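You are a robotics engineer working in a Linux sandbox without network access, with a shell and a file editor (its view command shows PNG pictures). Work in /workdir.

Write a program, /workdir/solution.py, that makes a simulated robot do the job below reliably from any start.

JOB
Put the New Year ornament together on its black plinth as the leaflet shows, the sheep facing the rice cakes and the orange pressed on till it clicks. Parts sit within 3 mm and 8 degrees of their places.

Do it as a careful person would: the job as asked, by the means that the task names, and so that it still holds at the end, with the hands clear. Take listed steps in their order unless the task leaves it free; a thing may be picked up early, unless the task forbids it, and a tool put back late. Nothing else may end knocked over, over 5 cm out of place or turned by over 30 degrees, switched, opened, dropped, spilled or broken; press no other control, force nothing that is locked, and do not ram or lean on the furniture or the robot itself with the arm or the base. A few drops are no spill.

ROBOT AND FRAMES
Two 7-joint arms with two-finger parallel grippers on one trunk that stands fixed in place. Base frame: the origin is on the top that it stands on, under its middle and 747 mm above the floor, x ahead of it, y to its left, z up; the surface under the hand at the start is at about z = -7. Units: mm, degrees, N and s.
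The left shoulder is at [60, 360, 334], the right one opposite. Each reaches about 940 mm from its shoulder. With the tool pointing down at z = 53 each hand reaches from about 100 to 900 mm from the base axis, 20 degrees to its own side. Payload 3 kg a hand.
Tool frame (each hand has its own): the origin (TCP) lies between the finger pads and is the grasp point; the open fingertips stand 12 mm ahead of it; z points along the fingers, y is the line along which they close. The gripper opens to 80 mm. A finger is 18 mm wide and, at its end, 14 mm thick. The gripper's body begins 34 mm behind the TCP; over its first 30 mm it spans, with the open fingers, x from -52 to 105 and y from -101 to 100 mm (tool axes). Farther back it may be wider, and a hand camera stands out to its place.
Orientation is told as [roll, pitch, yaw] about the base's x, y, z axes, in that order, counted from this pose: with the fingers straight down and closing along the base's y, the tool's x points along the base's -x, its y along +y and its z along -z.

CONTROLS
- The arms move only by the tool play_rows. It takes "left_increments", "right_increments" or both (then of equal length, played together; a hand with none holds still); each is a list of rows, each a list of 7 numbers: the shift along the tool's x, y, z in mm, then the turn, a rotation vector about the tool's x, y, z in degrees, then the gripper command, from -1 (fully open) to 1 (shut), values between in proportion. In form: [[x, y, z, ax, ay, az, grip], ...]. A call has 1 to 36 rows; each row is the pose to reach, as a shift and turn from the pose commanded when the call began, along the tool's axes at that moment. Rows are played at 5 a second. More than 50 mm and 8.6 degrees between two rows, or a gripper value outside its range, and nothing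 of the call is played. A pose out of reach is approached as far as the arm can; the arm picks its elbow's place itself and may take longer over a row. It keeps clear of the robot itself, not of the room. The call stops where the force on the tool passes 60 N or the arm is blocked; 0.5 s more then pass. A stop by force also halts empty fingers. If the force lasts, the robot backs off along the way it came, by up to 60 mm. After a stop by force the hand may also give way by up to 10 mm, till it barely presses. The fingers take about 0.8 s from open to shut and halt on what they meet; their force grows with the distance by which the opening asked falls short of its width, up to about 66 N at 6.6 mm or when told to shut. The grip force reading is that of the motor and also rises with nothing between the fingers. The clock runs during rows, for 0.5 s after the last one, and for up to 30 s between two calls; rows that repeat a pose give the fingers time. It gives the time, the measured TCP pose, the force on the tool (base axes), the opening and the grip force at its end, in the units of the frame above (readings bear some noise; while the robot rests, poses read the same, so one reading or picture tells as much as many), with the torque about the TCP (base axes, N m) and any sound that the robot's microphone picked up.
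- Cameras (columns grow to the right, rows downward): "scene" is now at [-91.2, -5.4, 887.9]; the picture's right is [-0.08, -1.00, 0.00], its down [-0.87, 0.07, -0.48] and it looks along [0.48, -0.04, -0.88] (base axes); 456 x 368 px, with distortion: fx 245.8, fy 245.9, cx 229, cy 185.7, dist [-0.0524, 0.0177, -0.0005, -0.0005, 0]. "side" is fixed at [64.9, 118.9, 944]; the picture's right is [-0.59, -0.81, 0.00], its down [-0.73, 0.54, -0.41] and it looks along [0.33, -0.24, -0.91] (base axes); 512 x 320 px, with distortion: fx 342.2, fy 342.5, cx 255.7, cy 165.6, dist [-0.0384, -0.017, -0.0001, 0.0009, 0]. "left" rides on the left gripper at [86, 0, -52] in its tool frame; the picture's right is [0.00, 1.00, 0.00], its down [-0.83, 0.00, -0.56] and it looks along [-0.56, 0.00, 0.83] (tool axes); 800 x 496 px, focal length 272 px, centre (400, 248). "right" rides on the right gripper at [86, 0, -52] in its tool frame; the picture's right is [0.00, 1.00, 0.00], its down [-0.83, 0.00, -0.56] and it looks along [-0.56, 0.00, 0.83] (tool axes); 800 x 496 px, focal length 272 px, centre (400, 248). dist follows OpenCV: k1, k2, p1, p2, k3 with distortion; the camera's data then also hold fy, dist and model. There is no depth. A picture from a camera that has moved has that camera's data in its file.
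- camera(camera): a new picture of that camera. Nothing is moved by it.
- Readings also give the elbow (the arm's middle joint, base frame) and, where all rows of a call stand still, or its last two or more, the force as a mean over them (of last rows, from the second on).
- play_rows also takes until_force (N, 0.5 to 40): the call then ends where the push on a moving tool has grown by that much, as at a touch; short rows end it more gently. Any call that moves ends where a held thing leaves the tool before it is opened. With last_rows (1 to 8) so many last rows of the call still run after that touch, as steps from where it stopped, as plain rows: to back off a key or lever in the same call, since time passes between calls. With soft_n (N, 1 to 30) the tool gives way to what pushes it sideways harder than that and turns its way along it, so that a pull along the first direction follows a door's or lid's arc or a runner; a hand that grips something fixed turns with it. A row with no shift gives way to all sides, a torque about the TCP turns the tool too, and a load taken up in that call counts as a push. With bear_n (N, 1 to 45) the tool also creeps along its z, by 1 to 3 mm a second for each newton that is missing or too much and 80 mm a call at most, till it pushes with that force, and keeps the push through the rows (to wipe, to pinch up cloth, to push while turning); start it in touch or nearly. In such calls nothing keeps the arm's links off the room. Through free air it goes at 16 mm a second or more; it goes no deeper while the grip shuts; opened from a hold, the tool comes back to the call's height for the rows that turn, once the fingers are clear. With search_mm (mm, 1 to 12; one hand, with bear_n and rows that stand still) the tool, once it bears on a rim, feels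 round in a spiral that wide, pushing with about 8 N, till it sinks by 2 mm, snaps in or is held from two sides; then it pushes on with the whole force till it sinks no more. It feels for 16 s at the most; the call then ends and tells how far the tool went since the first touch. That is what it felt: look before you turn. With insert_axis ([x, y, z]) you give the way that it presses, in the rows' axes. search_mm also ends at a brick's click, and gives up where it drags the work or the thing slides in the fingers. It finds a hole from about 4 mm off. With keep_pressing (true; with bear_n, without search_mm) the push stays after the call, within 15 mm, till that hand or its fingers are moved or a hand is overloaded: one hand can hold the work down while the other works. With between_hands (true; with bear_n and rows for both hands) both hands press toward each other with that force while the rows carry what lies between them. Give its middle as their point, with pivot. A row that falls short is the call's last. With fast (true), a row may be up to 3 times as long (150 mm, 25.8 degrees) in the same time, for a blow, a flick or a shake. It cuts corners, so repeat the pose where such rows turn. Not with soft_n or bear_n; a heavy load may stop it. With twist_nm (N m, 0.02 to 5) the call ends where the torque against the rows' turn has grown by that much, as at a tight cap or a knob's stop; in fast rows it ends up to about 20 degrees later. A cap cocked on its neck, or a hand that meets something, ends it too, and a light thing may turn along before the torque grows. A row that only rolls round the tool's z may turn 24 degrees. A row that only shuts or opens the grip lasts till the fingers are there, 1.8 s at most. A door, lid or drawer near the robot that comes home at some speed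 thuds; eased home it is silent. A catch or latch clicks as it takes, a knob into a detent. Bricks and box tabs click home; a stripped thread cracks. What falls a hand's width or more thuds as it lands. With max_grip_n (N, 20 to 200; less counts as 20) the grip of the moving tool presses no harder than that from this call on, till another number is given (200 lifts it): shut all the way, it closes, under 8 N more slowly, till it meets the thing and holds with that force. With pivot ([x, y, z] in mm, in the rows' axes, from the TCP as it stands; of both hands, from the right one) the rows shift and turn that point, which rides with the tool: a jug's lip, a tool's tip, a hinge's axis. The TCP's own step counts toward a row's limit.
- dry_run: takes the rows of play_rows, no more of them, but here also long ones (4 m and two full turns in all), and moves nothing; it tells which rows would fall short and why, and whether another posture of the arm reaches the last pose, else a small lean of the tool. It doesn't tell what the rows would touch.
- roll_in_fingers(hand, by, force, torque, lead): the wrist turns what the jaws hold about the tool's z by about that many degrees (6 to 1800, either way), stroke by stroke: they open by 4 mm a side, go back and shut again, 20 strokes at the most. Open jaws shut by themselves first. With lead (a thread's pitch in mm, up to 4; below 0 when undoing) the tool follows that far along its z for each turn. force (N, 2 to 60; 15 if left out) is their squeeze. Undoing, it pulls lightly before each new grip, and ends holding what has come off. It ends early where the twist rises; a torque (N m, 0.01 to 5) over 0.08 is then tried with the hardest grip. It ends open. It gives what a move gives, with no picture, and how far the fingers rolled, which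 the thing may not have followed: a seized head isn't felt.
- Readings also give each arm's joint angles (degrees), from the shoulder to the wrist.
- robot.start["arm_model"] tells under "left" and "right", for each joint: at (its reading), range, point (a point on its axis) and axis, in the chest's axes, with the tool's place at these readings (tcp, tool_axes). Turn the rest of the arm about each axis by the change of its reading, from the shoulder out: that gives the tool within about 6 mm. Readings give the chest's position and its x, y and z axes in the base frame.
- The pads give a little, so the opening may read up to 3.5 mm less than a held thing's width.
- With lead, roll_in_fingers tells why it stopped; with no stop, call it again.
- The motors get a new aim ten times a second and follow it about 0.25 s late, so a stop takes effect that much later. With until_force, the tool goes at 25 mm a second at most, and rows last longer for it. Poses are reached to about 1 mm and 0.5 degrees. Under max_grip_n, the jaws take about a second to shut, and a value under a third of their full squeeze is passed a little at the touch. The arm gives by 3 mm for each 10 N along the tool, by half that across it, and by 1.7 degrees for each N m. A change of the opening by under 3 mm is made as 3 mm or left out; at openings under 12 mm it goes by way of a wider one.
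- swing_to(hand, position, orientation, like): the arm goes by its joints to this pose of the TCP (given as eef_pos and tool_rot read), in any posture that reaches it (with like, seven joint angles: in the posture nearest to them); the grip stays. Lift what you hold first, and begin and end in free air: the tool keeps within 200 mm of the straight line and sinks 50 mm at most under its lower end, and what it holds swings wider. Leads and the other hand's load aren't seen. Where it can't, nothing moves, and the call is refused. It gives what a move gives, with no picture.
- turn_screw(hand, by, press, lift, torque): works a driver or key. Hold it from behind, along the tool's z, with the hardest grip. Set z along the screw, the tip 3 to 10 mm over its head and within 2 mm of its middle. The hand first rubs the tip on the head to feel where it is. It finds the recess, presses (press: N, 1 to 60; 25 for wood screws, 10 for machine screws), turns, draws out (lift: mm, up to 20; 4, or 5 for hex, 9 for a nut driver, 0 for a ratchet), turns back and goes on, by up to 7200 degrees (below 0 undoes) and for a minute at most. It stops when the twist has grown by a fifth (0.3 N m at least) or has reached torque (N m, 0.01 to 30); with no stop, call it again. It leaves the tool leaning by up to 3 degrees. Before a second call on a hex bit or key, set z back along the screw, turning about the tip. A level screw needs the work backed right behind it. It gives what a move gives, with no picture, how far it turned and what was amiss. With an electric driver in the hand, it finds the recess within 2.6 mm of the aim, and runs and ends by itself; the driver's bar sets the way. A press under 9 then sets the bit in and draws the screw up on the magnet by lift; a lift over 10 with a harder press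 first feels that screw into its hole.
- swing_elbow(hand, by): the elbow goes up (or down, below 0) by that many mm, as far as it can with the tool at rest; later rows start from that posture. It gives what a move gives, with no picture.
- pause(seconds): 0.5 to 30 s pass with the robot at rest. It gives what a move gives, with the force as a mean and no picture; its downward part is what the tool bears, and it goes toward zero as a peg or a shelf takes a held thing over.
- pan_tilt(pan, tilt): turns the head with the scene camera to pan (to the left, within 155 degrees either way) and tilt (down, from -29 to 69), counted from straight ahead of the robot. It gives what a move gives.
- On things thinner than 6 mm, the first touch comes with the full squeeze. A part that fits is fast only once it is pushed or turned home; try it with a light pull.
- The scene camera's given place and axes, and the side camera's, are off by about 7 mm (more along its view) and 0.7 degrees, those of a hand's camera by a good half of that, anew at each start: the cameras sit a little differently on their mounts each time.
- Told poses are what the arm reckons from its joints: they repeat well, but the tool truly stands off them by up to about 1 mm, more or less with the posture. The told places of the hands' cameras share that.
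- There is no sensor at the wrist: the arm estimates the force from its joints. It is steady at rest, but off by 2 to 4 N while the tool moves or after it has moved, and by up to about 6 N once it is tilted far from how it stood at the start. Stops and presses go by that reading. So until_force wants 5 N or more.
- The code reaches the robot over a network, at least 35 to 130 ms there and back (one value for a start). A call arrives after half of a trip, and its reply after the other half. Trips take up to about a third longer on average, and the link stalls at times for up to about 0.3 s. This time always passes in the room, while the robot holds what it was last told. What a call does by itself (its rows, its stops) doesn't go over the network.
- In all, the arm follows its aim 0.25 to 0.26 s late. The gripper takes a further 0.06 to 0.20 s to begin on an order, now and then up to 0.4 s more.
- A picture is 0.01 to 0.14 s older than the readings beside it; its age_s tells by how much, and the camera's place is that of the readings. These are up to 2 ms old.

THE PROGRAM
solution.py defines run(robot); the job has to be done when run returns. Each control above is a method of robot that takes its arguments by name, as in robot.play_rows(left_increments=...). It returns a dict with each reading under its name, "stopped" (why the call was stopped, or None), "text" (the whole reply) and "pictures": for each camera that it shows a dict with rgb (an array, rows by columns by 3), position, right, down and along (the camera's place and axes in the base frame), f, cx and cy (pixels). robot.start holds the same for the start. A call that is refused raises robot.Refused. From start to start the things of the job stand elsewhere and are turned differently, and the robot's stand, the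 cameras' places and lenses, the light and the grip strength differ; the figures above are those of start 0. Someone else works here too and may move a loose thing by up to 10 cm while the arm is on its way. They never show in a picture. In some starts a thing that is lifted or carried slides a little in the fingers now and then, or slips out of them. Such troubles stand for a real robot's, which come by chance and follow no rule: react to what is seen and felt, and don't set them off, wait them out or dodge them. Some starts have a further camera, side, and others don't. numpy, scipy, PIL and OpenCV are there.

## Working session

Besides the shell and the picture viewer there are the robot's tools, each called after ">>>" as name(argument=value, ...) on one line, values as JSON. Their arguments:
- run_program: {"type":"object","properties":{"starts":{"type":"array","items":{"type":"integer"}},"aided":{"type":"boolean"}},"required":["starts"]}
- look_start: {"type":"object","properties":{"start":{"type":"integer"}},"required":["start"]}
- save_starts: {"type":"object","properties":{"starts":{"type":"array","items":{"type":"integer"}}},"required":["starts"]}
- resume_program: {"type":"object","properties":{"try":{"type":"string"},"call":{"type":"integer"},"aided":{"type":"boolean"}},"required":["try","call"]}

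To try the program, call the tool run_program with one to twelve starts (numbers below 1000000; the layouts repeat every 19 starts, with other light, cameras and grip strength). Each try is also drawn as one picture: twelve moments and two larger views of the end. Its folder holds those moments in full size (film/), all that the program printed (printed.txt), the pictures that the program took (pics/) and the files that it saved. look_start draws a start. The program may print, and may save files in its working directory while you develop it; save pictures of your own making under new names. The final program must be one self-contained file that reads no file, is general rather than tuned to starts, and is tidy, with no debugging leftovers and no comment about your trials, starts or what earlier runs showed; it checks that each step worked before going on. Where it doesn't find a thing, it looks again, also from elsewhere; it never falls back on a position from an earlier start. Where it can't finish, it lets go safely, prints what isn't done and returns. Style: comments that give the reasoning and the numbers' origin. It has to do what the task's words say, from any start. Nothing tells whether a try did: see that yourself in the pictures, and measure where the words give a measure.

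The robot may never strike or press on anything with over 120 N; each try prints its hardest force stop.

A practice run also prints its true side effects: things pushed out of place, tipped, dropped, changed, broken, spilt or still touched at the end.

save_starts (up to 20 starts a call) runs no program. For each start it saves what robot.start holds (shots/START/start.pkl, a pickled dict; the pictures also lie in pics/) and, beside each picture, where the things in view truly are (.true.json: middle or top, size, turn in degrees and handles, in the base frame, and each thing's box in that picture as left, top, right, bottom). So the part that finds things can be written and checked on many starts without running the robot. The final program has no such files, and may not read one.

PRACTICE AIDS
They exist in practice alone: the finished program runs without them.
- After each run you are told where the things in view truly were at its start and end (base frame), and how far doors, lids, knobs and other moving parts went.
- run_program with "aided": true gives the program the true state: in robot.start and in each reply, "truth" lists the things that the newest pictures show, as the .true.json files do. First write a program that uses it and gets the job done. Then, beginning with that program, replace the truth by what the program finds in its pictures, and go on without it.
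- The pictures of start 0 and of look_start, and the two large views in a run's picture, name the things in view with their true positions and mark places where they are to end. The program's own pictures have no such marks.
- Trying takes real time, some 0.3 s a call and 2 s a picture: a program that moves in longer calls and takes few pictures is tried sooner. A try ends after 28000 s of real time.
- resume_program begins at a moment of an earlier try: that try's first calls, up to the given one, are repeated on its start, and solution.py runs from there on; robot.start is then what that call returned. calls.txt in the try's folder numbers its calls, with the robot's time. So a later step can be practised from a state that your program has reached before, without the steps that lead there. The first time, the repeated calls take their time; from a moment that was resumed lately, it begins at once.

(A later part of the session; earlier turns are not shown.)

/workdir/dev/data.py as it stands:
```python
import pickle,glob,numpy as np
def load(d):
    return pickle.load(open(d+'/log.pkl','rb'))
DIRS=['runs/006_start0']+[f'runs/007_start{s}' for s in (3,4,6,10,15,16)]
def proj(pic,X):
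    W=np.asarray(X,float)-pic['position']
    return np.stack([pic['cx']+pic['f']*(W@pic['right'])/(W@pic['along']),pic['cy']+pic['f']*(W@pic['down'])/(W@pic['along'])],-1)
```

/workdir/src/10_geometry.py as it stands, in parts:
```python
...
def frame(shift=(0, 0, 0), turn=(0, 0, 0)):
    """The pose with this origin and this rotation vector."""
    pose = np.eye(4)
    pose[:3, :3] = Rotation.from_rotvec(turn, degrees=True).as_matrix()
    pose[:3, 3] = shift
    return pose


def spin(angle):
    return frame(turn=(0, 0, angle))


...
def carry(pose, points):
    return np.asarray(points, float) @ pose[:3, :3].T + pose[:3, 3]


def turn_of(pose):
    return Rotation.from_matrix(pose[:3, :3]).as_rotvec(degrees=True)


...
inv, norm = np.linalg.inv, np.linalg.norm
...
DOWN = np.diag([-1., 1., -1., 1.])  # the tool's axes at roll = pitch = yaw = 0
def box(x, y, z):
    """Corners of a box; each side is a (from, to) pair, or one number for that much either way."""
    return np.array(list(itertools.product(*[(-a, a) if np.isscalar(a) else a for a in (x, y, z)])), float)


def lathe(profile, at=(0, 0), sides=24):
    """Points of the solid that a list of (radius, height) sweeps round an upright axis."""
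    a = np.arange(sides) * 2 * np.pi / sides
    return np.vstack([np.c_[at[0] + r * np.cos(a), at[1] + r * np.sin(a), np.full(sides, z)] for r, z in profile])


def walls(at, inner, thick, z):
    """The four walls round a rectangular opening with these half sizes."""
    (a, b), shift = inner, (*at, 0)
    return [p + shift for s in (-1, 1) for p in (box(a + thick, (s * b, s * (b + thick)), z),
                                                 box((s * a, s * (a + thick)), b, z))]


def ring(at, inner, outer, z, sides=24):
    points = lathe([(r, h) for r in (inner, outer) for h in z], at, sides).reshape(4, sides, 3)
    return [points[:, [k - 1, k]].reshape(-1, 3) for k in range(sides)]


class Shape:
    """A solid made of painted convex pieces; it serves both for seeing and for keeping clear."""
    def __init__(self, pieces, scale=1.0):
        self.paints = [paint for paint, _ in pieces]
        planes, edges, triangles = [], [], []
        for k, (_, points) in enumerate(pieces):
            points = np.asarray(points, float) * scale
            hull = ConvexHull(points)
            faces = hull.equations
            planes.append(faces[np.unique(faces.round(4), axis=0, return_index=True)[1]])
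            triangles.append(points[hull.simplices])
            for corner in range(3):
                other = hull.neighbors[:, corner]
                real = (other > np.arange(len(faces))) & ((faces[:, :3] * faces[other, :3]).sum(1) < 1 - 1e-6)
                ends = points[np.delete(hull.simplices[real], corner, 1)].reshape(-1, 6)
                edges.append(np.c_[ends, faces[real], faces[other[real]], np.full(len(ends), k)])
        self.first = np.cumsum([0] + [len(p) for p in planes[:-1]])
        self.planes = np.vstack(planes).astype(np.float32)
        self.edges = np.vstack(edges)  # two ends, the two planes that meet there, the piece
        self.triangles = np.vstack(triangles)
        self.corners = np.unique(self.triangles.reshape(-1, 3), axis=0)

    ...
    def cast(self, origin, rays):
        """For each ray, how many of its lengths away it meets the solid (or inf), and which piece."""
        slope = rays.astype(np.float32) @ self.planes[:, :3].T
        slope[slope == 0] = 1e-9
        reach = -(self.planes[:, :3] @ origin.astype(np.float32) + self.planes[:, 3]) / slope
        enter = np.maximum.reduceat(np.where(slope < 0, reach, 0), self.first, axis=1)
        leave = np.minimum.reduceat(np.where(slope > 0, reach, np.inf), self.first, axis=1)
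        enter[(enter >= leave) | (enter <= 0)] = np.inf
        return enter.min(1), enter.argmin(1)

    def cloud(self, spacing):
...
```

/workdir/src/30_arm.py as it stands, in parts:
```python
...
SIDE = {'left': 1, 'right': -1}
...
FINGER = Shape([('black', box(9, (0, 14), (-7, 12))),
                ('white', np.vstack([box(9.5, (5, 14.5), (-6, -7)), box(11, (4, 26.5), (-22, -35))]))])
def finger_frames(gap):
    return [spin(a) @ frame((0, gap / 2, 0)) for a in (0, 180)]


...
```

View /workdir/v/a.png

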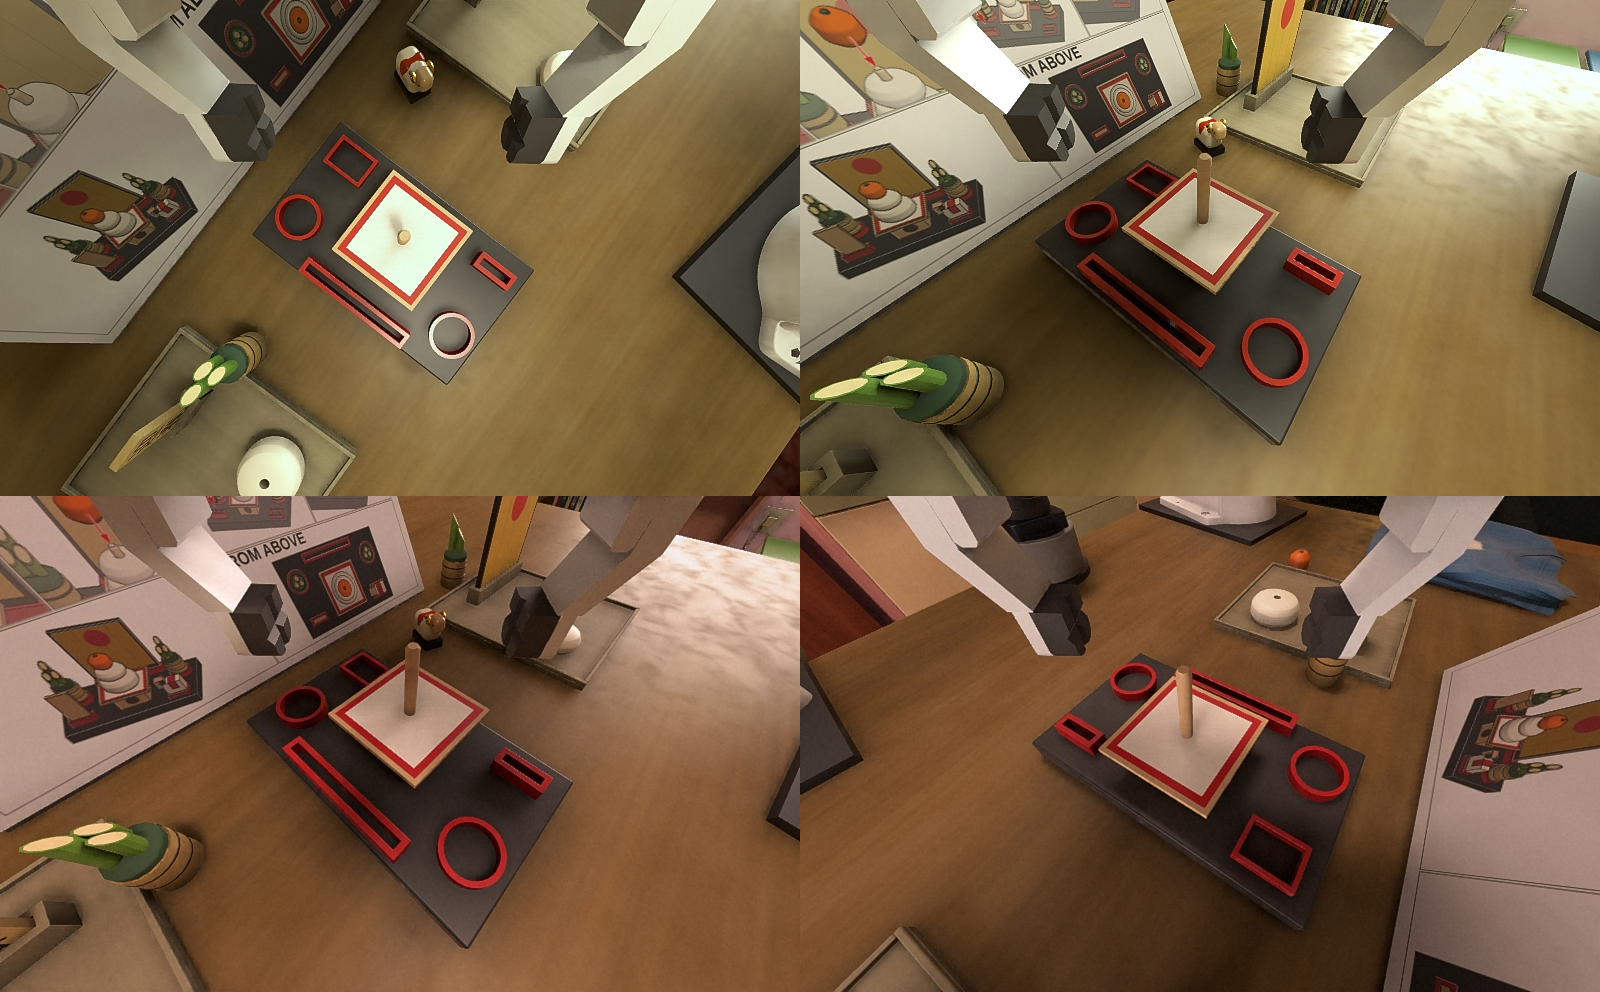

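```bash
cd /workdir && cat > /tmp/a.py <<'E'
import sys; sys.path.insert(0,'dev'); 
from data import *
exec(open('src/10_geometry.py').read())
np.set_printoptions(precision=5,suppress=True,linewidth=150)
for d in DIRS[:3]:
    log,truth=load(d)
    for i in (3,5,16):
        p=log[i]['pic']; C=np.eye(4); C[:3,:3]=np.c_[p['right'],p['down'],p['along']]; C[:3,3]=p['position']
        M=inv(log[i]['pose'])@C
        print(p['position'],p['along'],p['f'],p['cx'],p['cy'],M[:3,3],turn_of(M),log[i]['pose'][:3,3], p['age_s'])
import cv2
log,truth=load(DIRS[0])
im=log[5]['pic']['rgb'][::-1,::-1][230:400,250:540]
im2=log[16]['pic']['rgb'][::-1,::-1][120:290,300:590]
cv2.imwrite('v/a.png',cv2.resize(np.vstack([im,im2]),None,fx=4,fy=4,interpolation=cv2.INTER_CUBIC)[...,::-1])
E
python3 /tmp/a.py; python3 - <<'E'
import json,glob
for s in range(19):
    T={}
    for f in glob.glob(f'/workdir/shots/{s}/pics/*.true.json'):
        j=json.load(open(f))
        for t in (j if isinstance(j,list) else j.get('things',[])): T[t['name']]=t
    print(s,[(T[n]['centre'][:2],T[n]['yaw']) if n in T else None for n in ('ornament leaflet','rice cake board','gold screen board','ornament plinth')])
E
```

```text
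[350.2 -96.8 247.7] [ 0.0085 -0.0064 -0.9999] 272.0 400.0 248.0 [ 86.10165  -0.9694  -52.29012] [-26.7825  -26.79249  87.03571] [ 381.2 -126.3  156.5] 0.022
[271.8 -18.  182.8] [ 0.3982 -0.4004 -0.8253] 272.0 400.0 248.0 [ 85.8018   -0.93998 -52.39826] [-26.78265 -26.77172  87.13112] [333.2 -78.2 130.7] 0.028
[270.2 -29.  174.3] [ 0.4346 -0.3587 -0.8261] 272.0 400.0 248.0 [ 86.02832   0.12659 -51.2501 ] [-26.80562 -26.75786  87.03455] [336.3 -84.2 123.2] 0.04
[264.5 -61.1 249.8] [ 0.0047  0.0001 -1.    ] 272.0 400.0 248.0 [ 86.14059  -0.87307 -52.181  ] [-26.91718 -26.81164  87.17928] [295.1 -90.  158.3] 0.025
[185.1  19.8 184.5] [ 0.3985 -0.402  -0.8244] 272.0 400.0 248.0 [ 86.1534   -0.57291 -52.30213] [-26.83335 -26.87032  87.17812] [246.3 -41.1 132.5] 0.028
[369.1 -39.9 413.3] [-0.0012 -0.0019 -1.    ] 272.0 400.0 248.0 [ 86.22244   0.01432 -50.97637] [-26.81343 -26.82136  87.14443] [411.6 -40.3 322.6] 0.026
[317.4   1.7 252. ] [ 0.002 -0.002 -1.   ] 272.0 400.0 248.0 [ 86.36673  -0.73667 -52.14408] [-26.8921  -26.77303  87.01581] [347.6 -27.9 160.4] 0.101
[237.9  80.  187.4] [ 0.4004 -0.3964 -0.8261] 272.0 400.0 248.0 [ 86.03201  -0.54146 -52.55244] [-26.85077 -26.70629  87.00629] [299.1  19.4 135. ] 0.113
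[317.4   0.  251.3] [ 0.0038  0.0039 -1.    ] 272.0 400.0 248.0 [ 86.36399  -0.01335 -51.0301 ] [-26.86494 -26.87859  87.01874] [348.   30.3 160.7] 0.124
0 [([593.0, -62.0], -82.0), ([330.0, 148.0], -81.0), ([409.0, -346.0], -81.0), ([352.0, -97.0], 7.0)]
1 [([553.0, 99.0], -82.0), ([289.0, 309.0], -80.0), ([362.0, -174.0], -84.0), ([216.0, 79.0], 108.0)]
2 [([571.0, -104.0], -93.0), ([365.0, 158.0], -105.0), ([319.0, -360.0], -77.0), ([288.0, -88.0], 165.0)]
3 [([520.0, -70.0], -86.0), None, ([319.0, -265.0], -85.0), ([265.0, -60.0], -150.0)]
4 [([569.0, -64.0], -101.0), ([383.0, 189.0], -98.0), None, ([318.0, 1.0], 164.0)]
5 [([545.0, 35.0], -75.0), ([264.0, 223.0], -75.0), ([401.0, -309.0], -73.0), ([290.0, -69.0], -36.0)]
6 [([592.0, 2.0], -79.0), ([330.0, 205.0], -81.0), ([410.0, -283.0], -86.0), ([274.0, -64.0], -106.0)]
7 [None, None, None, None]
8 [([572.0, 70.0], -104.0), ([405.0, 297.0], -106.0), None, ([285.0, 75.0], -159.0)]
9 [([544.0, -40.0], -90.0), ([325.0, 211.0], -90.0), ([309.0, -286.0], -95.0), ([251.0, -52.0], 103.0)]
10 [([542.0, -27.0], -78.0), None, ([366.0, -325.0], -53.0), ([225.0, -92.0], -77.0)]
11 [None, None, None, None]
12 [([518.0, 4.0], -85.0), ([277.0, 234.0], -97.0), None, ([260.0, -5.0], -127.0)]
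13 [([565.0, -67.0], -88.0), ([337.0, 153.0], -89.0), None, ([299.0, -70.0], -145.0)]
14 [None, None, None, None]
15 [([575.0, 21.0], -94.0), ([353.0, 250.0], -1.0), None, ([273.0, 44.0], -3.0)]
16 [([543.0, 74.0], -107.0), ([370.0, 328.0], -108.0), None, ([285.0, 115.0], 17.0)]
17 [None, None, None, None]
18 [([577.0, -71.0], -77.0), None, ([420.0, -382.0], -85.0), ([294.0, -125.0], 103.0)]
```

View /workdir/v/a.png

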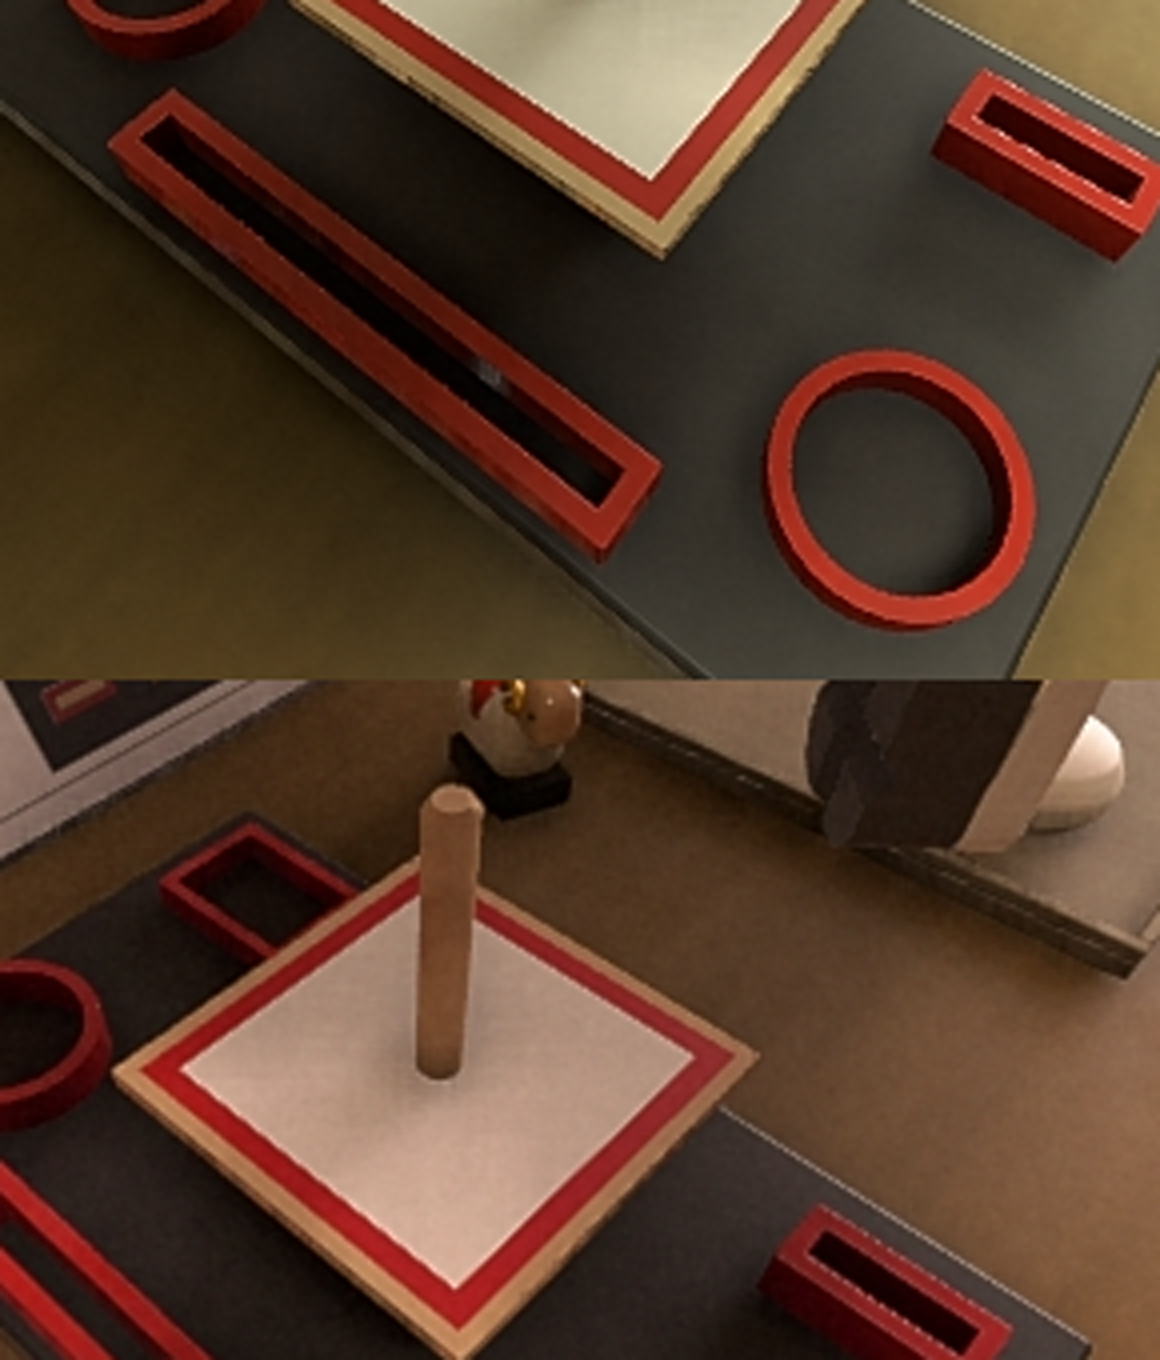

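```bash
cd /workdir && cat > /tmp/a.py <<'E'
import sys; sys.path.insert(0,'dev'); 
from data import *
exec(open('src/10_geometry.py').read())
np.set_printoptions(precision=2,suppress=True,linewidth=150)
for side in ('left','right'):
    L=[];B=[]
    for d in DIRS:
        log,truth=load(d)
        for l in log[1:]:
            if l['side']!=side: continue
            p=l['pic']; C=np.eye(4); C[:3,:3]=np.c_[p['right'],p['down'],p['along']]; C[:3,3]=p['position']
            M=inv(l['pose'])@C
            L.append(np.r_[M[:3,3],turn_of(M)]); B.append(l['pose'][:3,:3]@(M[:3,3]-[86,0,-52]))
    L=np.array(L);B=np.array(B)
    print(side,L.mean(0),L.std(0),B.mean(0),B.std(0))
for s in (0,1,2,3,4,1000):
    st=pickle.load(open(f'shots/{s}/start.pkl','rb'))
    for side in ('left','right'):
        P=frame(st[side+'_eef_pos']); P[:3,:3]=Rotation.from_euler('xyz',st[side+'_tool_rot'],degrees=True).as_matrix(); P=P@DOWN
        p=st['pictures'][side]; C=np.eye(4); C[:3,:3]=np.c_[p['right'],p['down'],p['along']]; C[:3,3]=p['position']
        M=inv(P)@C; print(s,side,M[:3,3],turn_of(M),st[side+'_tool_rot'],p['f'])
E
python3 /tmp/a.py
```

```text
left [ 86.13  -0.78 -52.26 -26.81 -26.8   87.06] [0.19 0.18 0.18 0.06 0.06 0.06] [-0.16 -0.29  0.27] [0.54 0.54 0.17]
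right [ 86.3    0.06 -51.27 -26.81 -26.79  87.06] [0.15 0.18 0.17 0.05 0.06 0.06] [-0.22 -0.01 -0.62] [0.34 0.34 0.21]
0 left [ 86.09  -0.7  -52.35] [-26.85 -26.85  87.07] [0.0, 0.1, 0.0] 272.0
0 right [ 86.3   0.1 -51.2] [-26.8  -26.79  87.12] [0.0, 0.0, 0.0] 272.0
1 left [ 84.6  -0.7 -50. ] [-26.77 -26.83  87.09] [0.0, 0.0, 0.0] 272.0
1 right [ 86.2    0.09 -51.3 ] [-26.76 -26.92  87.1 ] [0.1, 0.0, 0.0] 272.0
2 left [ 86.   -0.8 -52.6] [-26.79 -26.88  87.1 ] [0.0, 0.0, 0.0] 272.0
2 right [ 86.3  -0.3 -51.3] [-26.77 -26.85  87.06] [0.0, 0.0, 0.0] 272.0
3 left [ 86.2  -0.8 -52.3] [-26.82 -26.93  87.13] [0.0, 0.0, 0.0] 272.0
3 right [ 85.99   0.3  -51.35] [-26.78 -26.88  87.17] [0.0, 0.1, 0.0] 272.0
4 left [ 86.3   -0.75 -52.2 ] [-26.85 -26.81  87.02] [0.0, 0.0, 0.1] 272.0
4 right [ 86.4    0.25 -51.2 ] [-26.83 -26.79  87.05] [0.0, 0.0, 0.1] 272.0
1000 left [ 86.1  -0.8 -52. ] [-26.9  -26.84  87.1 ] [0.0, 0.0, 0.0] 272.0
1000 right [ 86.1  -0.1 -51.3] [-26.87 -26.81  87.08] [0.0, 0.0, 0.0] 272.0
```

```bash
cd /workdir && python3 - <<'E'
s=open('src/10_geometry.py').read()
s=s.replace('''        """For each ray, how many of its lengths away it meets the solid (or inf), and which piece."""''','''        """For each ray, how many of its lengths away it meets the solid (or inf), the piece and the face."""''')
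s=s.replace('''        enter = np.maximum.reduceat(np.where(slope < 0, reach, 0), self.first, axis=1)
        leave = np.minimum.reduceat(np.where(slope > 0, reach, np.inf), self.first, axis=1)
        enter[(enter >= leave) | (enter <= 0)] = np.inf
        return enter.min(1), enter.argmin(1)
''','''        inward = np.where(slope < 0, reach, 0)
        enter = np.maximum.reduceat(inward, self.first, axis=1)
        leave = np.minimum.reduceat(np.where(slope > 0, reach, np.inf), self.first, axis=1)
        enter[(enter >= leave) | (enter <= 0)] = np.inf
        nearest = enter.min(1)
        return nearest, enter.argmin(1), (inward == nearest[:, None]).argmax(1)
''')
s=s.replace('''        self.paints = [paint for paint, _ in pieces]
''','''        self.paints = np.array([paint for paint, _ in pieces])
        self.pieces = [np.asarray(points, float) * scale for _, points in pieces]
''').replace('''        for k, (_, points) in enumerate(pieces):
            points = np.asarray(points, float) * scale
''','''        for k, points in enumerate(self.pieces):
''')
open('src/10_geometry.py','w').write(s)
E
cat > dev/boot.py <<'E'
"""first, colour-agnostic fitter for measuring the models"""
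import sys; sys.path.insert(0,'/workdir/dev')
from data import *
exec(open('/workdir/src/10_geometry.py').read()); exec(open('/workdir/src/30_arm.py').read())
np.set_printoptions(precision=2,suppress=True,linewidth=170)
class Eye:
    def __init__(s): s.correction=np.eye(4)
class View:
    def __init__(s,l,eye):
        p=l['pic']; s.told=frame(p['position']); s.told[:3,:3]=Rotation.from_matrix(np.c_[p['right'],p['down'],p['along']]).as_matrix()
        s.eye=eye; s.own=np.eye(4); s.rgb=p['rgb'].astype('f4'); s.f=p['f']; s.c=np.array([p['cx'],p['cy']]); s.tag=l['tag']; s.tool=l['pose']; s.side=l['side']
        m=np.ones(s.rgb.shape[:2],'u1')
        for F in finger_frames(l['gap']):
            for pts in FINGER.pieces+[box(12,(0,30),(-36,-35))]:
                cv2.fillConvexPoly(m,cv2.convexHull(s.project(carry(s.tool@F,pts)).astype('i4')),0)
        s.free=cv2.erode(m,np.ones((21,21),'u1')).astype('f4')
    @property
    def pose(s): return s.told@s.own@s.eye.correction
    def project(s,X):
        L=carry(inv(s.pose),X); return s.c+s.f*L[...,:2]/np.maximum(L[...,2:],1)
    def rays(s,px): return np.c_[(px-s.c)/s.f,np.ones(len(px))]@s.pose[:3,:3].T
    def sample(s,im,px):
        px=px.astype('f4'); return cv2.remap(im,px[...,0],px[...,1],cv2.INTER_LINEAR)
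def outline(shape,pose,view,spacing=3):
    back=inv(pose); eye=carry(back,view.pose[:3,3]); e=shape.edges
    f1,f2=e[:,6:9]@eye+e[:,9]>0,e[:,10:13]@eye+e[:,13]>0
    ids=np.flatnonzero((f1!=f2)|(f1&f2&((e[:,6:9]*e[:,10:13]).sum(1)<0.75))); e=e[ids]
    a,b=view.project(carry(pose,e[:,:3])),view.project(carry(pose,e[:,3:6]))
    L=np.minimum(norm(b-a,axis=1),900)+1e-9; T=np.cumsum(L); at=np.arange(spacing/2,T[-1],spacing); k=np.searchsorted(T,at)
    t=(T[k]-at)/L[k]; P=e[k,:3]+t[:,None]*(e[k,3:6]-e[k,:3]); n=((b-a)/norm(b-a+1e-9,axis=1)[:,None])[k]@[[0,1],[-1,0]]
    px=view.project(carry(pose,P))
    ok=(view.sample(view.free,px[None])[0]>.99)
    if ok.any(): ok[ok]=(1-shape.cast(eye,P[ok]-eye)[0])*norm(P[ok]-eye,axis=1)<0.3
    P,n,px,k,t=P[ok],n[ok],px[ok],k[ok],t[ok]
    if not len(P): return None
    (d1,p1,q1),(d2,p2,q2)=[shape.cast(eye,view.rays(px+s*0.7*n)@back[:3,:3].T) for s in (-1,1)]
    p1,p2=np.where(d1<1e9,shape.paints[p1],''),np.where(d2<1e9,shape.paints[p2],'')
    with np.errstate(invalid='ignore'):
        ok=(p1!=p2)|((p1!='')&((np.abs(d1-d2)>4)|((shape.planes[q1,:3]*shape.planes[q2,:3]).sum(1)<0.75)))
    return dict(P=P[ok],n=n[ok],px=px[ok],p1=p1[ok],p2=p2[ok],edge=ids[k[ok]],t=t[ok])
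ALB={'red':(190,40,30),'black':(55,55,55),'white':(220,220,210),'wood':(200,160,100),'gold':(210,160,30),'green':(90,150,40),'pine':(35,75,45),'cream':(235,225,165),'orange':(240,110,15),'skin':(215,170,120),'grey':(150,140,110)}
def match(o,view,R):
    ts=np.arange(-R-1,R+1.01,.5)
    prof=view.sample(view.rgb,o['px'][:,None]+ts[None,:,None]*o['n'][:,None])
    tan=o['n']@[[0,1],[-1,0]]
    for s in (-1,1): prof=prof+view.sample(view.rgb,o['px'][:,None]+s*tan[:,None]+ts[None,:,None]*o['n'][:,None])
    prof/=3
    g=prof[:,2:]-prof[:,:-2]; ts=ts[1:-1]; mag=norm(g,axis=2)
    d=np.array([np.subtract(ALB[b],ALB[a]) if a and b and a!=b else (0,0,0) for a,b in zip(o['p1'],o['p2'])],float); dn=norm(d,axis=1)
    cos=np.where(dn[:,None]>0,(g*d[:,None]).sum(2)/(mag*dn[:,None]+1e-6),.7)
    peak=(mag[:,1:-1]>=mag[:,2:])&(mag[:,1:-1]>mag[:,:-2])
    sc=np.sqrt(mag[:,1:-1])*peak*np.maximum(cos[:,1:-1],0)*np.exp(-.5*(ts[1:-1]/(R*.7))**2)
    k=sc.argmax(1)+1; i=np.arange(len(k)); a,b,c=mag[i,k-1],mag[i,k],mag[i,k+1]
    off=ts[k]+.25*(a-c)/np.minimum(a-2*b+c,-1e-6)
    return off,np.where(sc.max(1)>0,b**2/(b**2+15**2),0)
def jac(view,X,n):
    C=view.pose; L=carry(inv(C),X); Jc=view.f/L[:,2:]*np.c_[n,-(n*L[:,:2]).sum(1)/L[:,2]]
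    return Jc@C[:3,:3].T, -np.c_[Jc,np.cross(L,Jc)*np.pi/180]
def draw(view,items,sc=3,pad=25):
    os_=[o for o in (outline(sh,P,view,1.5) for sh,P in items) if o]
    px=np.vstack([o['px'] for o in os_]); lo=np.maximum(px.min(0)-pad,0).astype(int); hi=(px.max(0)+pad).astype(int)
    im=cv2.resize(view.rgb[lo[1]:hi[1],lo[0]:hi[0]].astype('u1'),None,fx=sc,fy=sc,interpolation=cv2.INTER_CUBIC)
    for p in (px-lo+.5)*sc-.5: cv2.circle(im,tuple(np.round(p).astype(int).tolist()),0 if sc<5 else 1,(0,255,255),-1)
    return im[::-1,::-1]
def sheet(ims,out,width=1600):
    rows=[];cur=[];w=0
    for im in ims:
        if cur and w+im.shape[1]>width: rows.append(cur);cur=[];w=0
        cur.append(im);w+=im.shape[1]
    rows.append(cur); W=max(sum(i.shape[1] for i in r) for r in rows)
    S=np.zeros((sum(max(i.shape[0] for i in r) for r in rows),W,3),'u1');y=0
    for r in rows:
        x=0
        for i in r: S[y:y+i.shape[0],x:x+i.shape[1]]=i;x+=i.shape[1]
        y+=max(i.shape[0] for i in r)
    cv2.imwrite(out,S[...,::-1])
def bundle(fn,par,free,obs,Rs,cal=True,own=(.25,.04),verbose=True,fitf=False):
    """obs: list of dict(pose,scale,views,sd(7)); cal: also fit the eyes"""
    eyes=list({id(v.eye):v.eye for ob in obs for v in ob['views']}.values()); views=list({id(v):v for ob in obs for v in ob['views']}.values())
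    n0=len(free); n1=n0+7*len(obs); n2=n1+6*len(eyes); N=n2+6*len(views)+3
    vec=lambda M:np.r_[M[:3,3],turn_of(M)]
    for ob in obs: ob.setdefault('pose0',ob['pose'].copy()); ob.setdefault('scale0',ob['scale'])
    for R in Rs:
        H=np.zeros((N,N)); g=np.zeros(N); res=[]
        base=fn(par); allp=lambda pcs:np.vstack([np.asarray(p,float) for _,p in pcs]); P0=allp(base)
        dP=np.array([(allp(fn({**par,k:par[k]+.01}))-P0)/.01 for k in free]).reshape(n0,len(P0),3)
        sh=Shape(base); st=np.cumsum([0]+[len(p) for p in sh.pieces]); idx=np.zeros((len(sh.edges),2),int)
        for k,p in enumerate(sh.pieces):
            m=sh.edges[:,14]==k; tr=cKDTree(p); idx[m]=st[k]+np.c_[tr.query(sh.edges[m,:3])[1],tr.query(sh.edges[m,3:6])[1]]
        for j,ob in enumerate(obs):
            S=ob['pose']@np.diag([ob['scale']]*3+[1])
            for v in ob['views']:
                o=outline(sh,S,v)
                if o is None or len(o['P'])<3: continue
                off,w=match(o,v,R); X=carry(S,o['P']); Jx,Jc=jac(v,X,o['n']); A=np.zeros((len(X),N))
                ij=idx[o['edge']]; t=o['t'][None,:,None]
                A[:,:n0]=np.einsum('knd,nd->nk',dP[:,ij[:,0]]*(1-t)+dP[:,ij[:,1]]*t,Jx@S[:3,:3])
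                r=X-S[:3,3]; A[:,n0+7*j:n0+7*j+7]=np.c_[Jx,np.cross(r,Jx)*np.pi/180,(r*Jx).sum(1)/ob['scale']]
                e=eyes.index(v.eye); A[:,n1+6*e:n1+6*e+6]=Jc; e=views.index(v); A[:,n2+6*e:n2+6*e+6]=Jc
                A[:,-3]=((o['px']-v.c)*o['n']).sum(1)/v.f; A[:,-2:]=o['n']
                w=w/(1+(off/max(R/4,.4))**2)**2/.5**2/4
                nz=np.flatnonzero(np.abs(A).sum(0)); B=A[:,nz]
                H[np.ix_(nz,nz)]+=B.T@(B*w[:,None]); g[nz]+=B.T@(w*off); res.append(off[w>0])
        sd=np.r_[np.full(n0,1.5),np.concatenate([ob['sd'] for ob in obs]),np.tile([3,3,3,.4,.4,.4] if cal else [1e-3]*6,len(eyes)),np.tile(np.repeat(own,3),len(views)),[1,1,1] if fitf else [1e-4]*3]
        x0=np.r_[np.zeros(n0),np.concatenate([np.r_[ob['pose'][:3,3]-ob['pose0'][:3,3],turn_of(ob['pose']@inv(ob['pose0'])),ob['scale']-ob['scale0']] for ob in obs]),
                 np.concatenate([vec(e.correction)*cal for e in eyes]),np.concatenate([vec(v.own) for v in views]),0,0,0]
        x=np.linalg.solve(H+np.diag(sd**-2.),g-x0/sd**2)
        for k,d in zip(free,x): par[k]+=d
        for j,ob in enumerate(obs):
            d=x[n0+7*j:n0+7*j+7]; ob['pose'][:3,:3]=frame(turn=d[3:6])[:3,:3]@ob['pose'][:3,:3]; ob['pose'][:3,3]+=d[:3]; ob['scale']+=d[6]
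        for j,e in enumerate(eyes): d=x[n1+6*j:n1+6*j+6]; e.correction=e.correction@frame(d[:3],d[3:])
        for j,v in enumerate(views): d=x[n2+6*j:n2+6*j+6]; v.own=v.own@frame(d[:3],d[3:]); v.f+=x[-3]; v.c=v.c+x[-2:]
        res=np.concatenate(res)
        if verbose: print('R',R,'n',len(res),'med',np.median(np.abs(res)).round(3),end='; ')
    if verbose: print()
E
cat > dev/m_plinth.py <<'E'
from boot import *
def plinth(p):
    g=type('g',(),p)
    return ([('black',box(g.L,g.W,(0,g.slab)))]
      +[('red',w) for w in walls((0,g.sy),(g.sa,g.sb),g.st,(g.slab,g.sz))]
      +[('red',w) for s in (-1,1) for w in ring((s*g.rx,g.ry),g.ri,g.ro,(g.slab,g.rz))]
      +[('red',w) for w in walls((g.gx,g.gy),(g.ga,g.gb),g.gt,(g.slab,g.gz))]
      +[('red',w) for w in walls((g.hx,g.hy),(g.ha,g.hb),g.ht,(g.slab,g.hz))]
      +[('wood',box(g.foot,g.foot,(g.slab,g.t0))+(0,g.cy,0)),('wood',box(g.tray,g.tray,(g.t0,g.t1))+(0,g.cy,0)),
        ('red',box(g.red,g.red,(g.t0+1,g.t1+.1))+(0,g.cy,0)),('white',box(g.pap,g.pap,(g.t0+1,g.t1+.2))+(0,g.cy,0)),
        ('wood',lathe([(g.pr,g.t1),(g.pr,g.p1),(g.pr2,g.p2)],(0,g.cy),16))])
par=dict(L=110,W=65,slab=16,sy=55,sa=51,sb=3.8,st=4,sz=30,rx=84,ry=26,ri=16.7,ro=20.2,rz=26,gx=-80,gy=-41,ga=14.8,gb=3.8,gt=3.8,gz=28,hx=80,hy=-41,ha=17,hb=11.5,ht=3,hz=23,foot=24,t0=46,t1=50,tray=40,red=37,pap=31.5,cy=-12,pr=4,p1=102,p2=104,pr2=2.8)
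if __name__=='__main__':
    obs=[];SETS=[]
    for d in DIRS:
        log,truth=load(d); eyes={s:Eye() for s in SIDE}; views=[View(l,eyes[l['side']]) for l in log[1:]]
        ts=[t for t in truth if 'plinth' in t['name']]
        for t in ts:
            s=np.dot(t['size'],[220,130,104])/np.dot([220,130,104],[220,130,104])
            P=frame((*t['centre'][:2],t['foot_top_z'][0]))@spin(t['yaw']+90)
            vs=[v for v in views if v.tag=='plinth']
            sh=Shape(plinth(par),s)
            if len(ts)>1:
                q=lambda v,t:match(outline(sh,frame((*t['centre'][:2],t['foot_top_z'][0]))@spin(t['yaw']+90),v),v,6)[1].mean()
                vs=[v for v in vs if max(ts,key=lambda u:q(v,u)) is t]
            if not vs: continue
            ob=dict(pose=P,scale=s,views=vs,sd=[.5,.5,.5,.05,.05,.5,.002],d=d); obs.append(ob)
        SETS.append((d,eyes,views,truth))
    bundle(plinth,par,[],obs,[10,10,8,8,6,6,4,4,3])
    free=[k for k in par if k not in('L','foot')]
    bundle(plinth,par,free,obs,[3,3,2,2,2,1.5,1.5],fitf=True)
    print({k:round(float(v),2) for k,v in par.items()}); v=obs[0]['views'][0]; print(v.f,v.c)
    vec=lambda M:np.r_[M[:3,3],turn_of(M)]
    for ob in obs: print(ob['d'],len(ob['views']),vec(inv(ob['pose0'])@ob['pose']),round(ob['scale0'],4),round(ob['scale'],4),np.std([vec(v.own) for v in ob['views']],0))
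    for d,eyes,_,_ in SETS: print([vec(e.correction) for e in eyes.values()])
    pickle.dump(([(d,{s:e.correction for s,e in eyes.items()}) for d,eyes,_,_ in SETS],[(ob['d'],ob['pose'],ob['scale']) for ob in obs],par),open('dev/cal.pkl','wb'))
    sheet([draw(ob['views'][k],[(Shape(plinth(par),ob['scale']),ob['pose'])],2) for ob,k in ((obs[0],2),(obs[1],1),(obs[-1],1),(obs[-2],2))],'v/a.png')
E
time python3 dev/m_plinth.py
```

```text
R 10 n 85373 med 2.579; R 10 n 85352 med 2.554; R 8 n 84682 med 2.045; R 8 n 84752 med 2.023; R 6 n 83396 med 1.557; R 6 n 83491 med 1.544; R 4 n 80722 med 1.098; R 4 n 80633 med 1.097; R 3 n 78005 med 0.924; 
R 3 n 78062 med 0.923; R 3 n 78180 med 0.924; R 2 n 72634 med 0.678; R 2 n 72715 med 0.687; R 2 n 72657 med 0.68; R 1.5 n 67406 med 0.589; R 1.5 n 67330 med 0.589; 
{'L': 110.0, 'W': 64.98, 'slab': 16.8, 'sy': 54.93, 'sa': 50.78, 'sb': 3.78, 'st': 4.24, 'sz': 30.8, 'rx': 83.78, 'ry': 26.1, 'ri': 16.76, 'ro': 20.22, 'rz': 27.0, 'gx': -80.08, 'gy': -41.0, 'ga': 14.92, 'gb': 4.24, 'gt': 3.22, 'gz': 28.36, 'hx': 80.06, 'hy': -40.82, 'ha': 17.13, 'hb': 11.5, 'ht': 2.98, 'hz': 24.44, 'foot': 24.0, 't0': 46.77, 't1': 50.78, 'tray': 40.34, 'red': 36.84, 'pap': 31.21, 'cy': -11.84, 'pr': 3.9, 'p1': 102.56, 'p2': 104.83, 'pr2': 3.04}
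270.1862791136967 [398.82 249.6 ]
runs/006_start0 8 [-0.55  0.15  0.32  0.   -0.01 -0.17] 0.9406 0.9406 [0.15 0.21 0.09 0.02 0.01 0.  ]
runs/007_start3 8 [-0.8   0.24  0.13 -0.01 -0.01 -0.09] 0.96 0.96 [0.16 0.23 0.06 0.02 0.01 0.  ]
runs/007_start4 8 [-0.24 -0.18 -0.34 -0.   -0.01  0.03] 0.9452 0.9453 [0.13 0.08 0.07 0.01 0.01 0.  ]
runs/007_start6 8 [-0.88 -0.48 -0.8  -0.    0.01 -0.16] 0.9406 0.9403 [0.14 0.19 0.04 0.02 0.01 0.  ]
runs/007_start10 5 [ 0.05  0.34  0.47  0.    0.01 -0.14] 1.0 1.0002 [0.09 0.13 0.05 0.01 0.01 0.  ]
runs/007_start15 8 [-0.42  0.37  0.02  0.01 -0.01  0.16] 0.9911 0.9911 [0.11 0.27 0.04 0.02 0.01 0.  ]
runs/007_start16 7 [-0.39  0.05  0.2  -0.01 -0.   -0.21] 0.9317 0.9319 [0.16 0.18 0.05 0.01 0.01 0.  ]
[array([-1.2 ,  3.01,  4.27,  0.19, -0.02,  0.17]), array([-1.91,  3.95, -0.43,  0.58,  0.63, -0.04])]
[array([-2.89,  0.26, -0.16, -0.16,  0.53,  0.15]), array([-0.72, -0.34, -1.68, -0.67,  0.11, -0.13])]
[array([-1.33,  2.26,  0.73, -0.01, -0.14,  0.38]), array([-0.73,  0.79,  0.95, -0.1 , -0.16, -0.02])]
[array([-2.99,  2.65, -0.17,  0.15,  0.17,  0.09]), array([ 1.3 ,  1.25,  0.3 , -0.17, -0.4 , -0.15])]
[array([ 0.64,  1.7 , -0.41, -0.12, -0.19, -0.14]), array([-2.1 , -0.17, -2.85, -0.49,  0.34,  0.14])]
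[array([ 1.03,  1.75, -1.68, -0.06, -0.28, -0.2 ]), array([-0.61,  3.2 ,  1.41,  0.43,  0.03,  0.14])]
[array([-2.12,  0.21,  1.26, -0.32,  0.23, -0.03]), array([-3.98,  2.78, -1.5 ,  0.53,  0.74,  0.49])]
real	0m38.915s
user	1m11.855s
sys	0m3.635s
```

View /workdir/v/a.png

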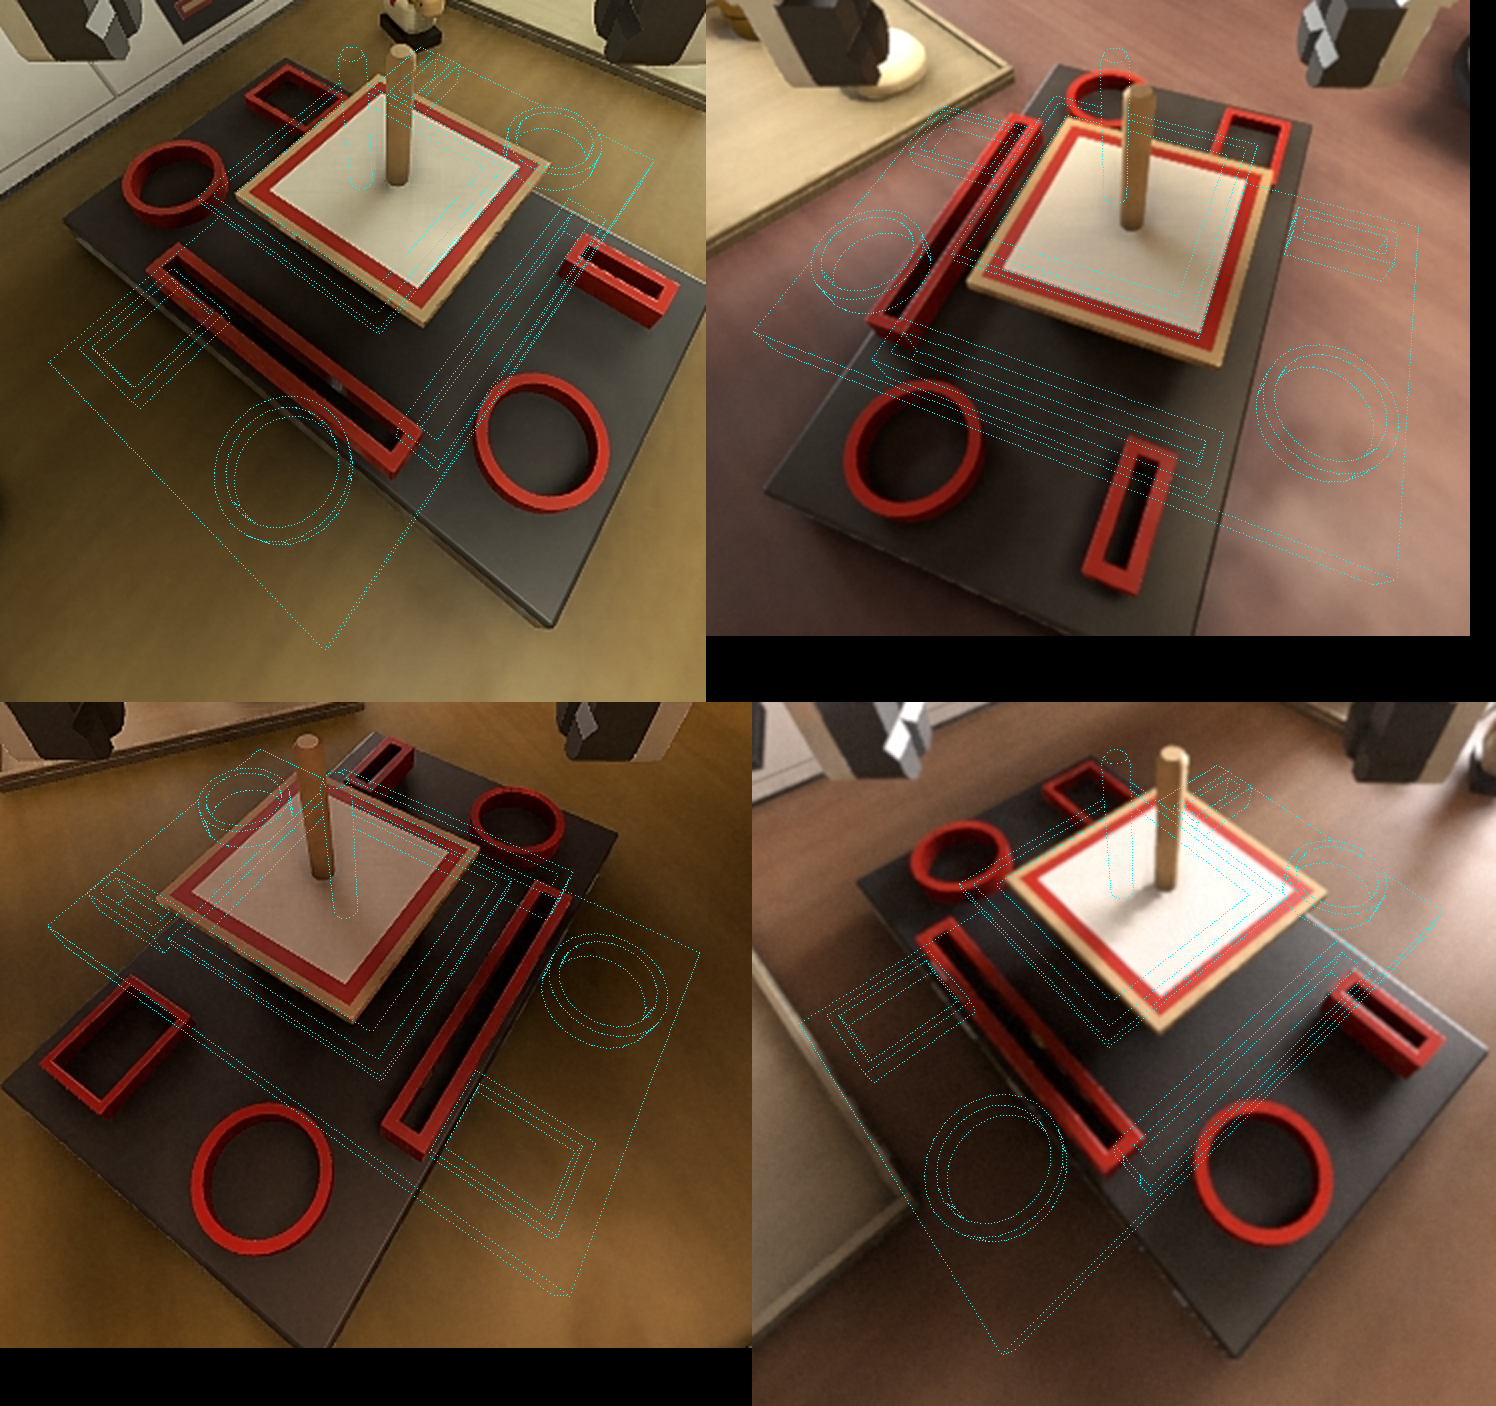

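```bash
cd /workdir && sed -i "s/spin(t\['yaw'\]+90)/spin(t['yaw'])/g" dev/m_plinth.py && export OMP_NUM_THREADS=1 OPENBLAS_NUM_THREADS=1 && time python3 dev/m_plinth.py
```

```text
R 10 n 85205 med 2.881; R 10 n 85205 med 2.151; R 8 n 84877 med 1.47; R 8 n 84772 med 1.188; R 6 n 84309 med 0.973; R 6 n 84466 med 0.919; R 4 n 82938 med 0.758; R 4 n 83125 med 0.737; R 3 n 81829 med 0.657; 
R 3 n 82003 med 0.651; R 3 n 82177 med 0.472; R 2 n 79482 med 0.341; R 2 n 79855 med 0.302; R 2 n 79942 med 0.276; R 1.5 n 77940 med 0.245; R 1.5 n 78088 med 0.234; 
{'L': 110.0, 'W': 64.68, 'slab': 20.02, 'sy': 54.73, 'sa': 50.99, 'sb': 3.39, 'st': 4.13, 'sz': 31.9, 'rx': 84.12, 'ry': 26.34, 'ri': 16.44, 'ro': 19.98, 'rz': 29.1, 'gx': -79.05, 'gy': -40.6, 'ga': 14.48, 'gb': 3.38, 'gt': 4.17, 'gz': 31.87, 'hx': 79.1, 'hy': -40.54, 'ha': 16.56, 'hb': 11.46, 'ht': 3.15, 'hz': 26.89, 'foot': 24.0, 't0': 48.83, 't1': 52.33, 'tray': 39.72, 'red': 36.32, 'pap': 31.53, 'cy': -12.15, 'pr': 4.02, 'p1': 103.39, 'p2': 105.07, 'pr2': 2.87}
270.6717142856049 [399.78 247.25]
runs/006_start0 8 [ 0.31 -0.22  0.36  0.01  0.01  0.22] 0.9406 0.9416 [0.23 0.1  0.38 0.01 0.02 0.01]
runs/007_start3 8 [ 0.43  0.05 -0.53 -0.   -0.   -0.31] 0.96 0.9582 [0.21 0.1  0.12 0.01 0.02 0.01]
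runs/007_start4 8 [-0.02  0.46 -0.14  0.07  0.03  0.21] 0.9452 0.9418 [0.27 0.24 0.42 0.03 0.03 0.01]
runs/007_start6 8 [ 0.35 -0.39 -0.06 -0.05  0.01  0.32] 0.9406 0.9395 [0.44 0.5  0.3  0.04 0.04 0.02]
runs/007_start10 5 [ 0.33 -0.16 -0.1   0.    0.02 -0.27] 1.0 0.9986 [0.12 0.13 0.09 0.02 0.02 0.01]
runs/007_start15 8 [ 0.48 -0.45 -0.54 -0.03 -0.03  0.27] 0.9911 0.9906 [0.12 0.1  0.1  0.01 0.01 0.  ]
runs/007_start16 7 [-0.08 -0.24  0.04 -0.03 -0.04 -0.29] 0.9317 0.9321 [0.35 0.16 0.22 0.01 0.03 0.01]
[array([-2.64,  0.94,  3.74, -0.49, -0.22,  0.12]), array([-1.04,  0.42, -1.84,  0.14, -0.26, -0.31])]
[array([-1.69, -2.42, -3.55,  0.06, -0.19, -0.11]), array([-0.74,  0.73, -7.56, -0.07, -0.31, -0.09])]
[array([ 2.81, -1.71, -7.39, -0.31, -0.25, -0.01]), array([-0.44, -2.36,  0.3 , -0.01, -0.  , -0.04])]
[array([ 1.25,  3.54,  3.03,  0.32, -0.16, -0.19]), array([ 2.95,  2.43, -3.4 ,  0.16,  0.3 , -0.37])]
[array([ 1.32, -0.13, -8.13,  0.11,  0.03, -0.29]), array([-1.3 , -3.49, -3.5 , -0.04, -0.35, -0.25])]
[array([-1.45, -0.96, -2.6 ,  0.2 ,  0.24, -0.62]), array([-4.49,  4.25,  3.39,  0.82,  0.17, -0.06])]
[array([-5.68,  0.94,  1.74, -0.07,  0.27, -0.02]), array([-4.56, -2.32,  4.2 , -0.05,  0.19,  0.35])]
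real	0m38.300s
user	0m33.893s
sys	0m4.177s
```

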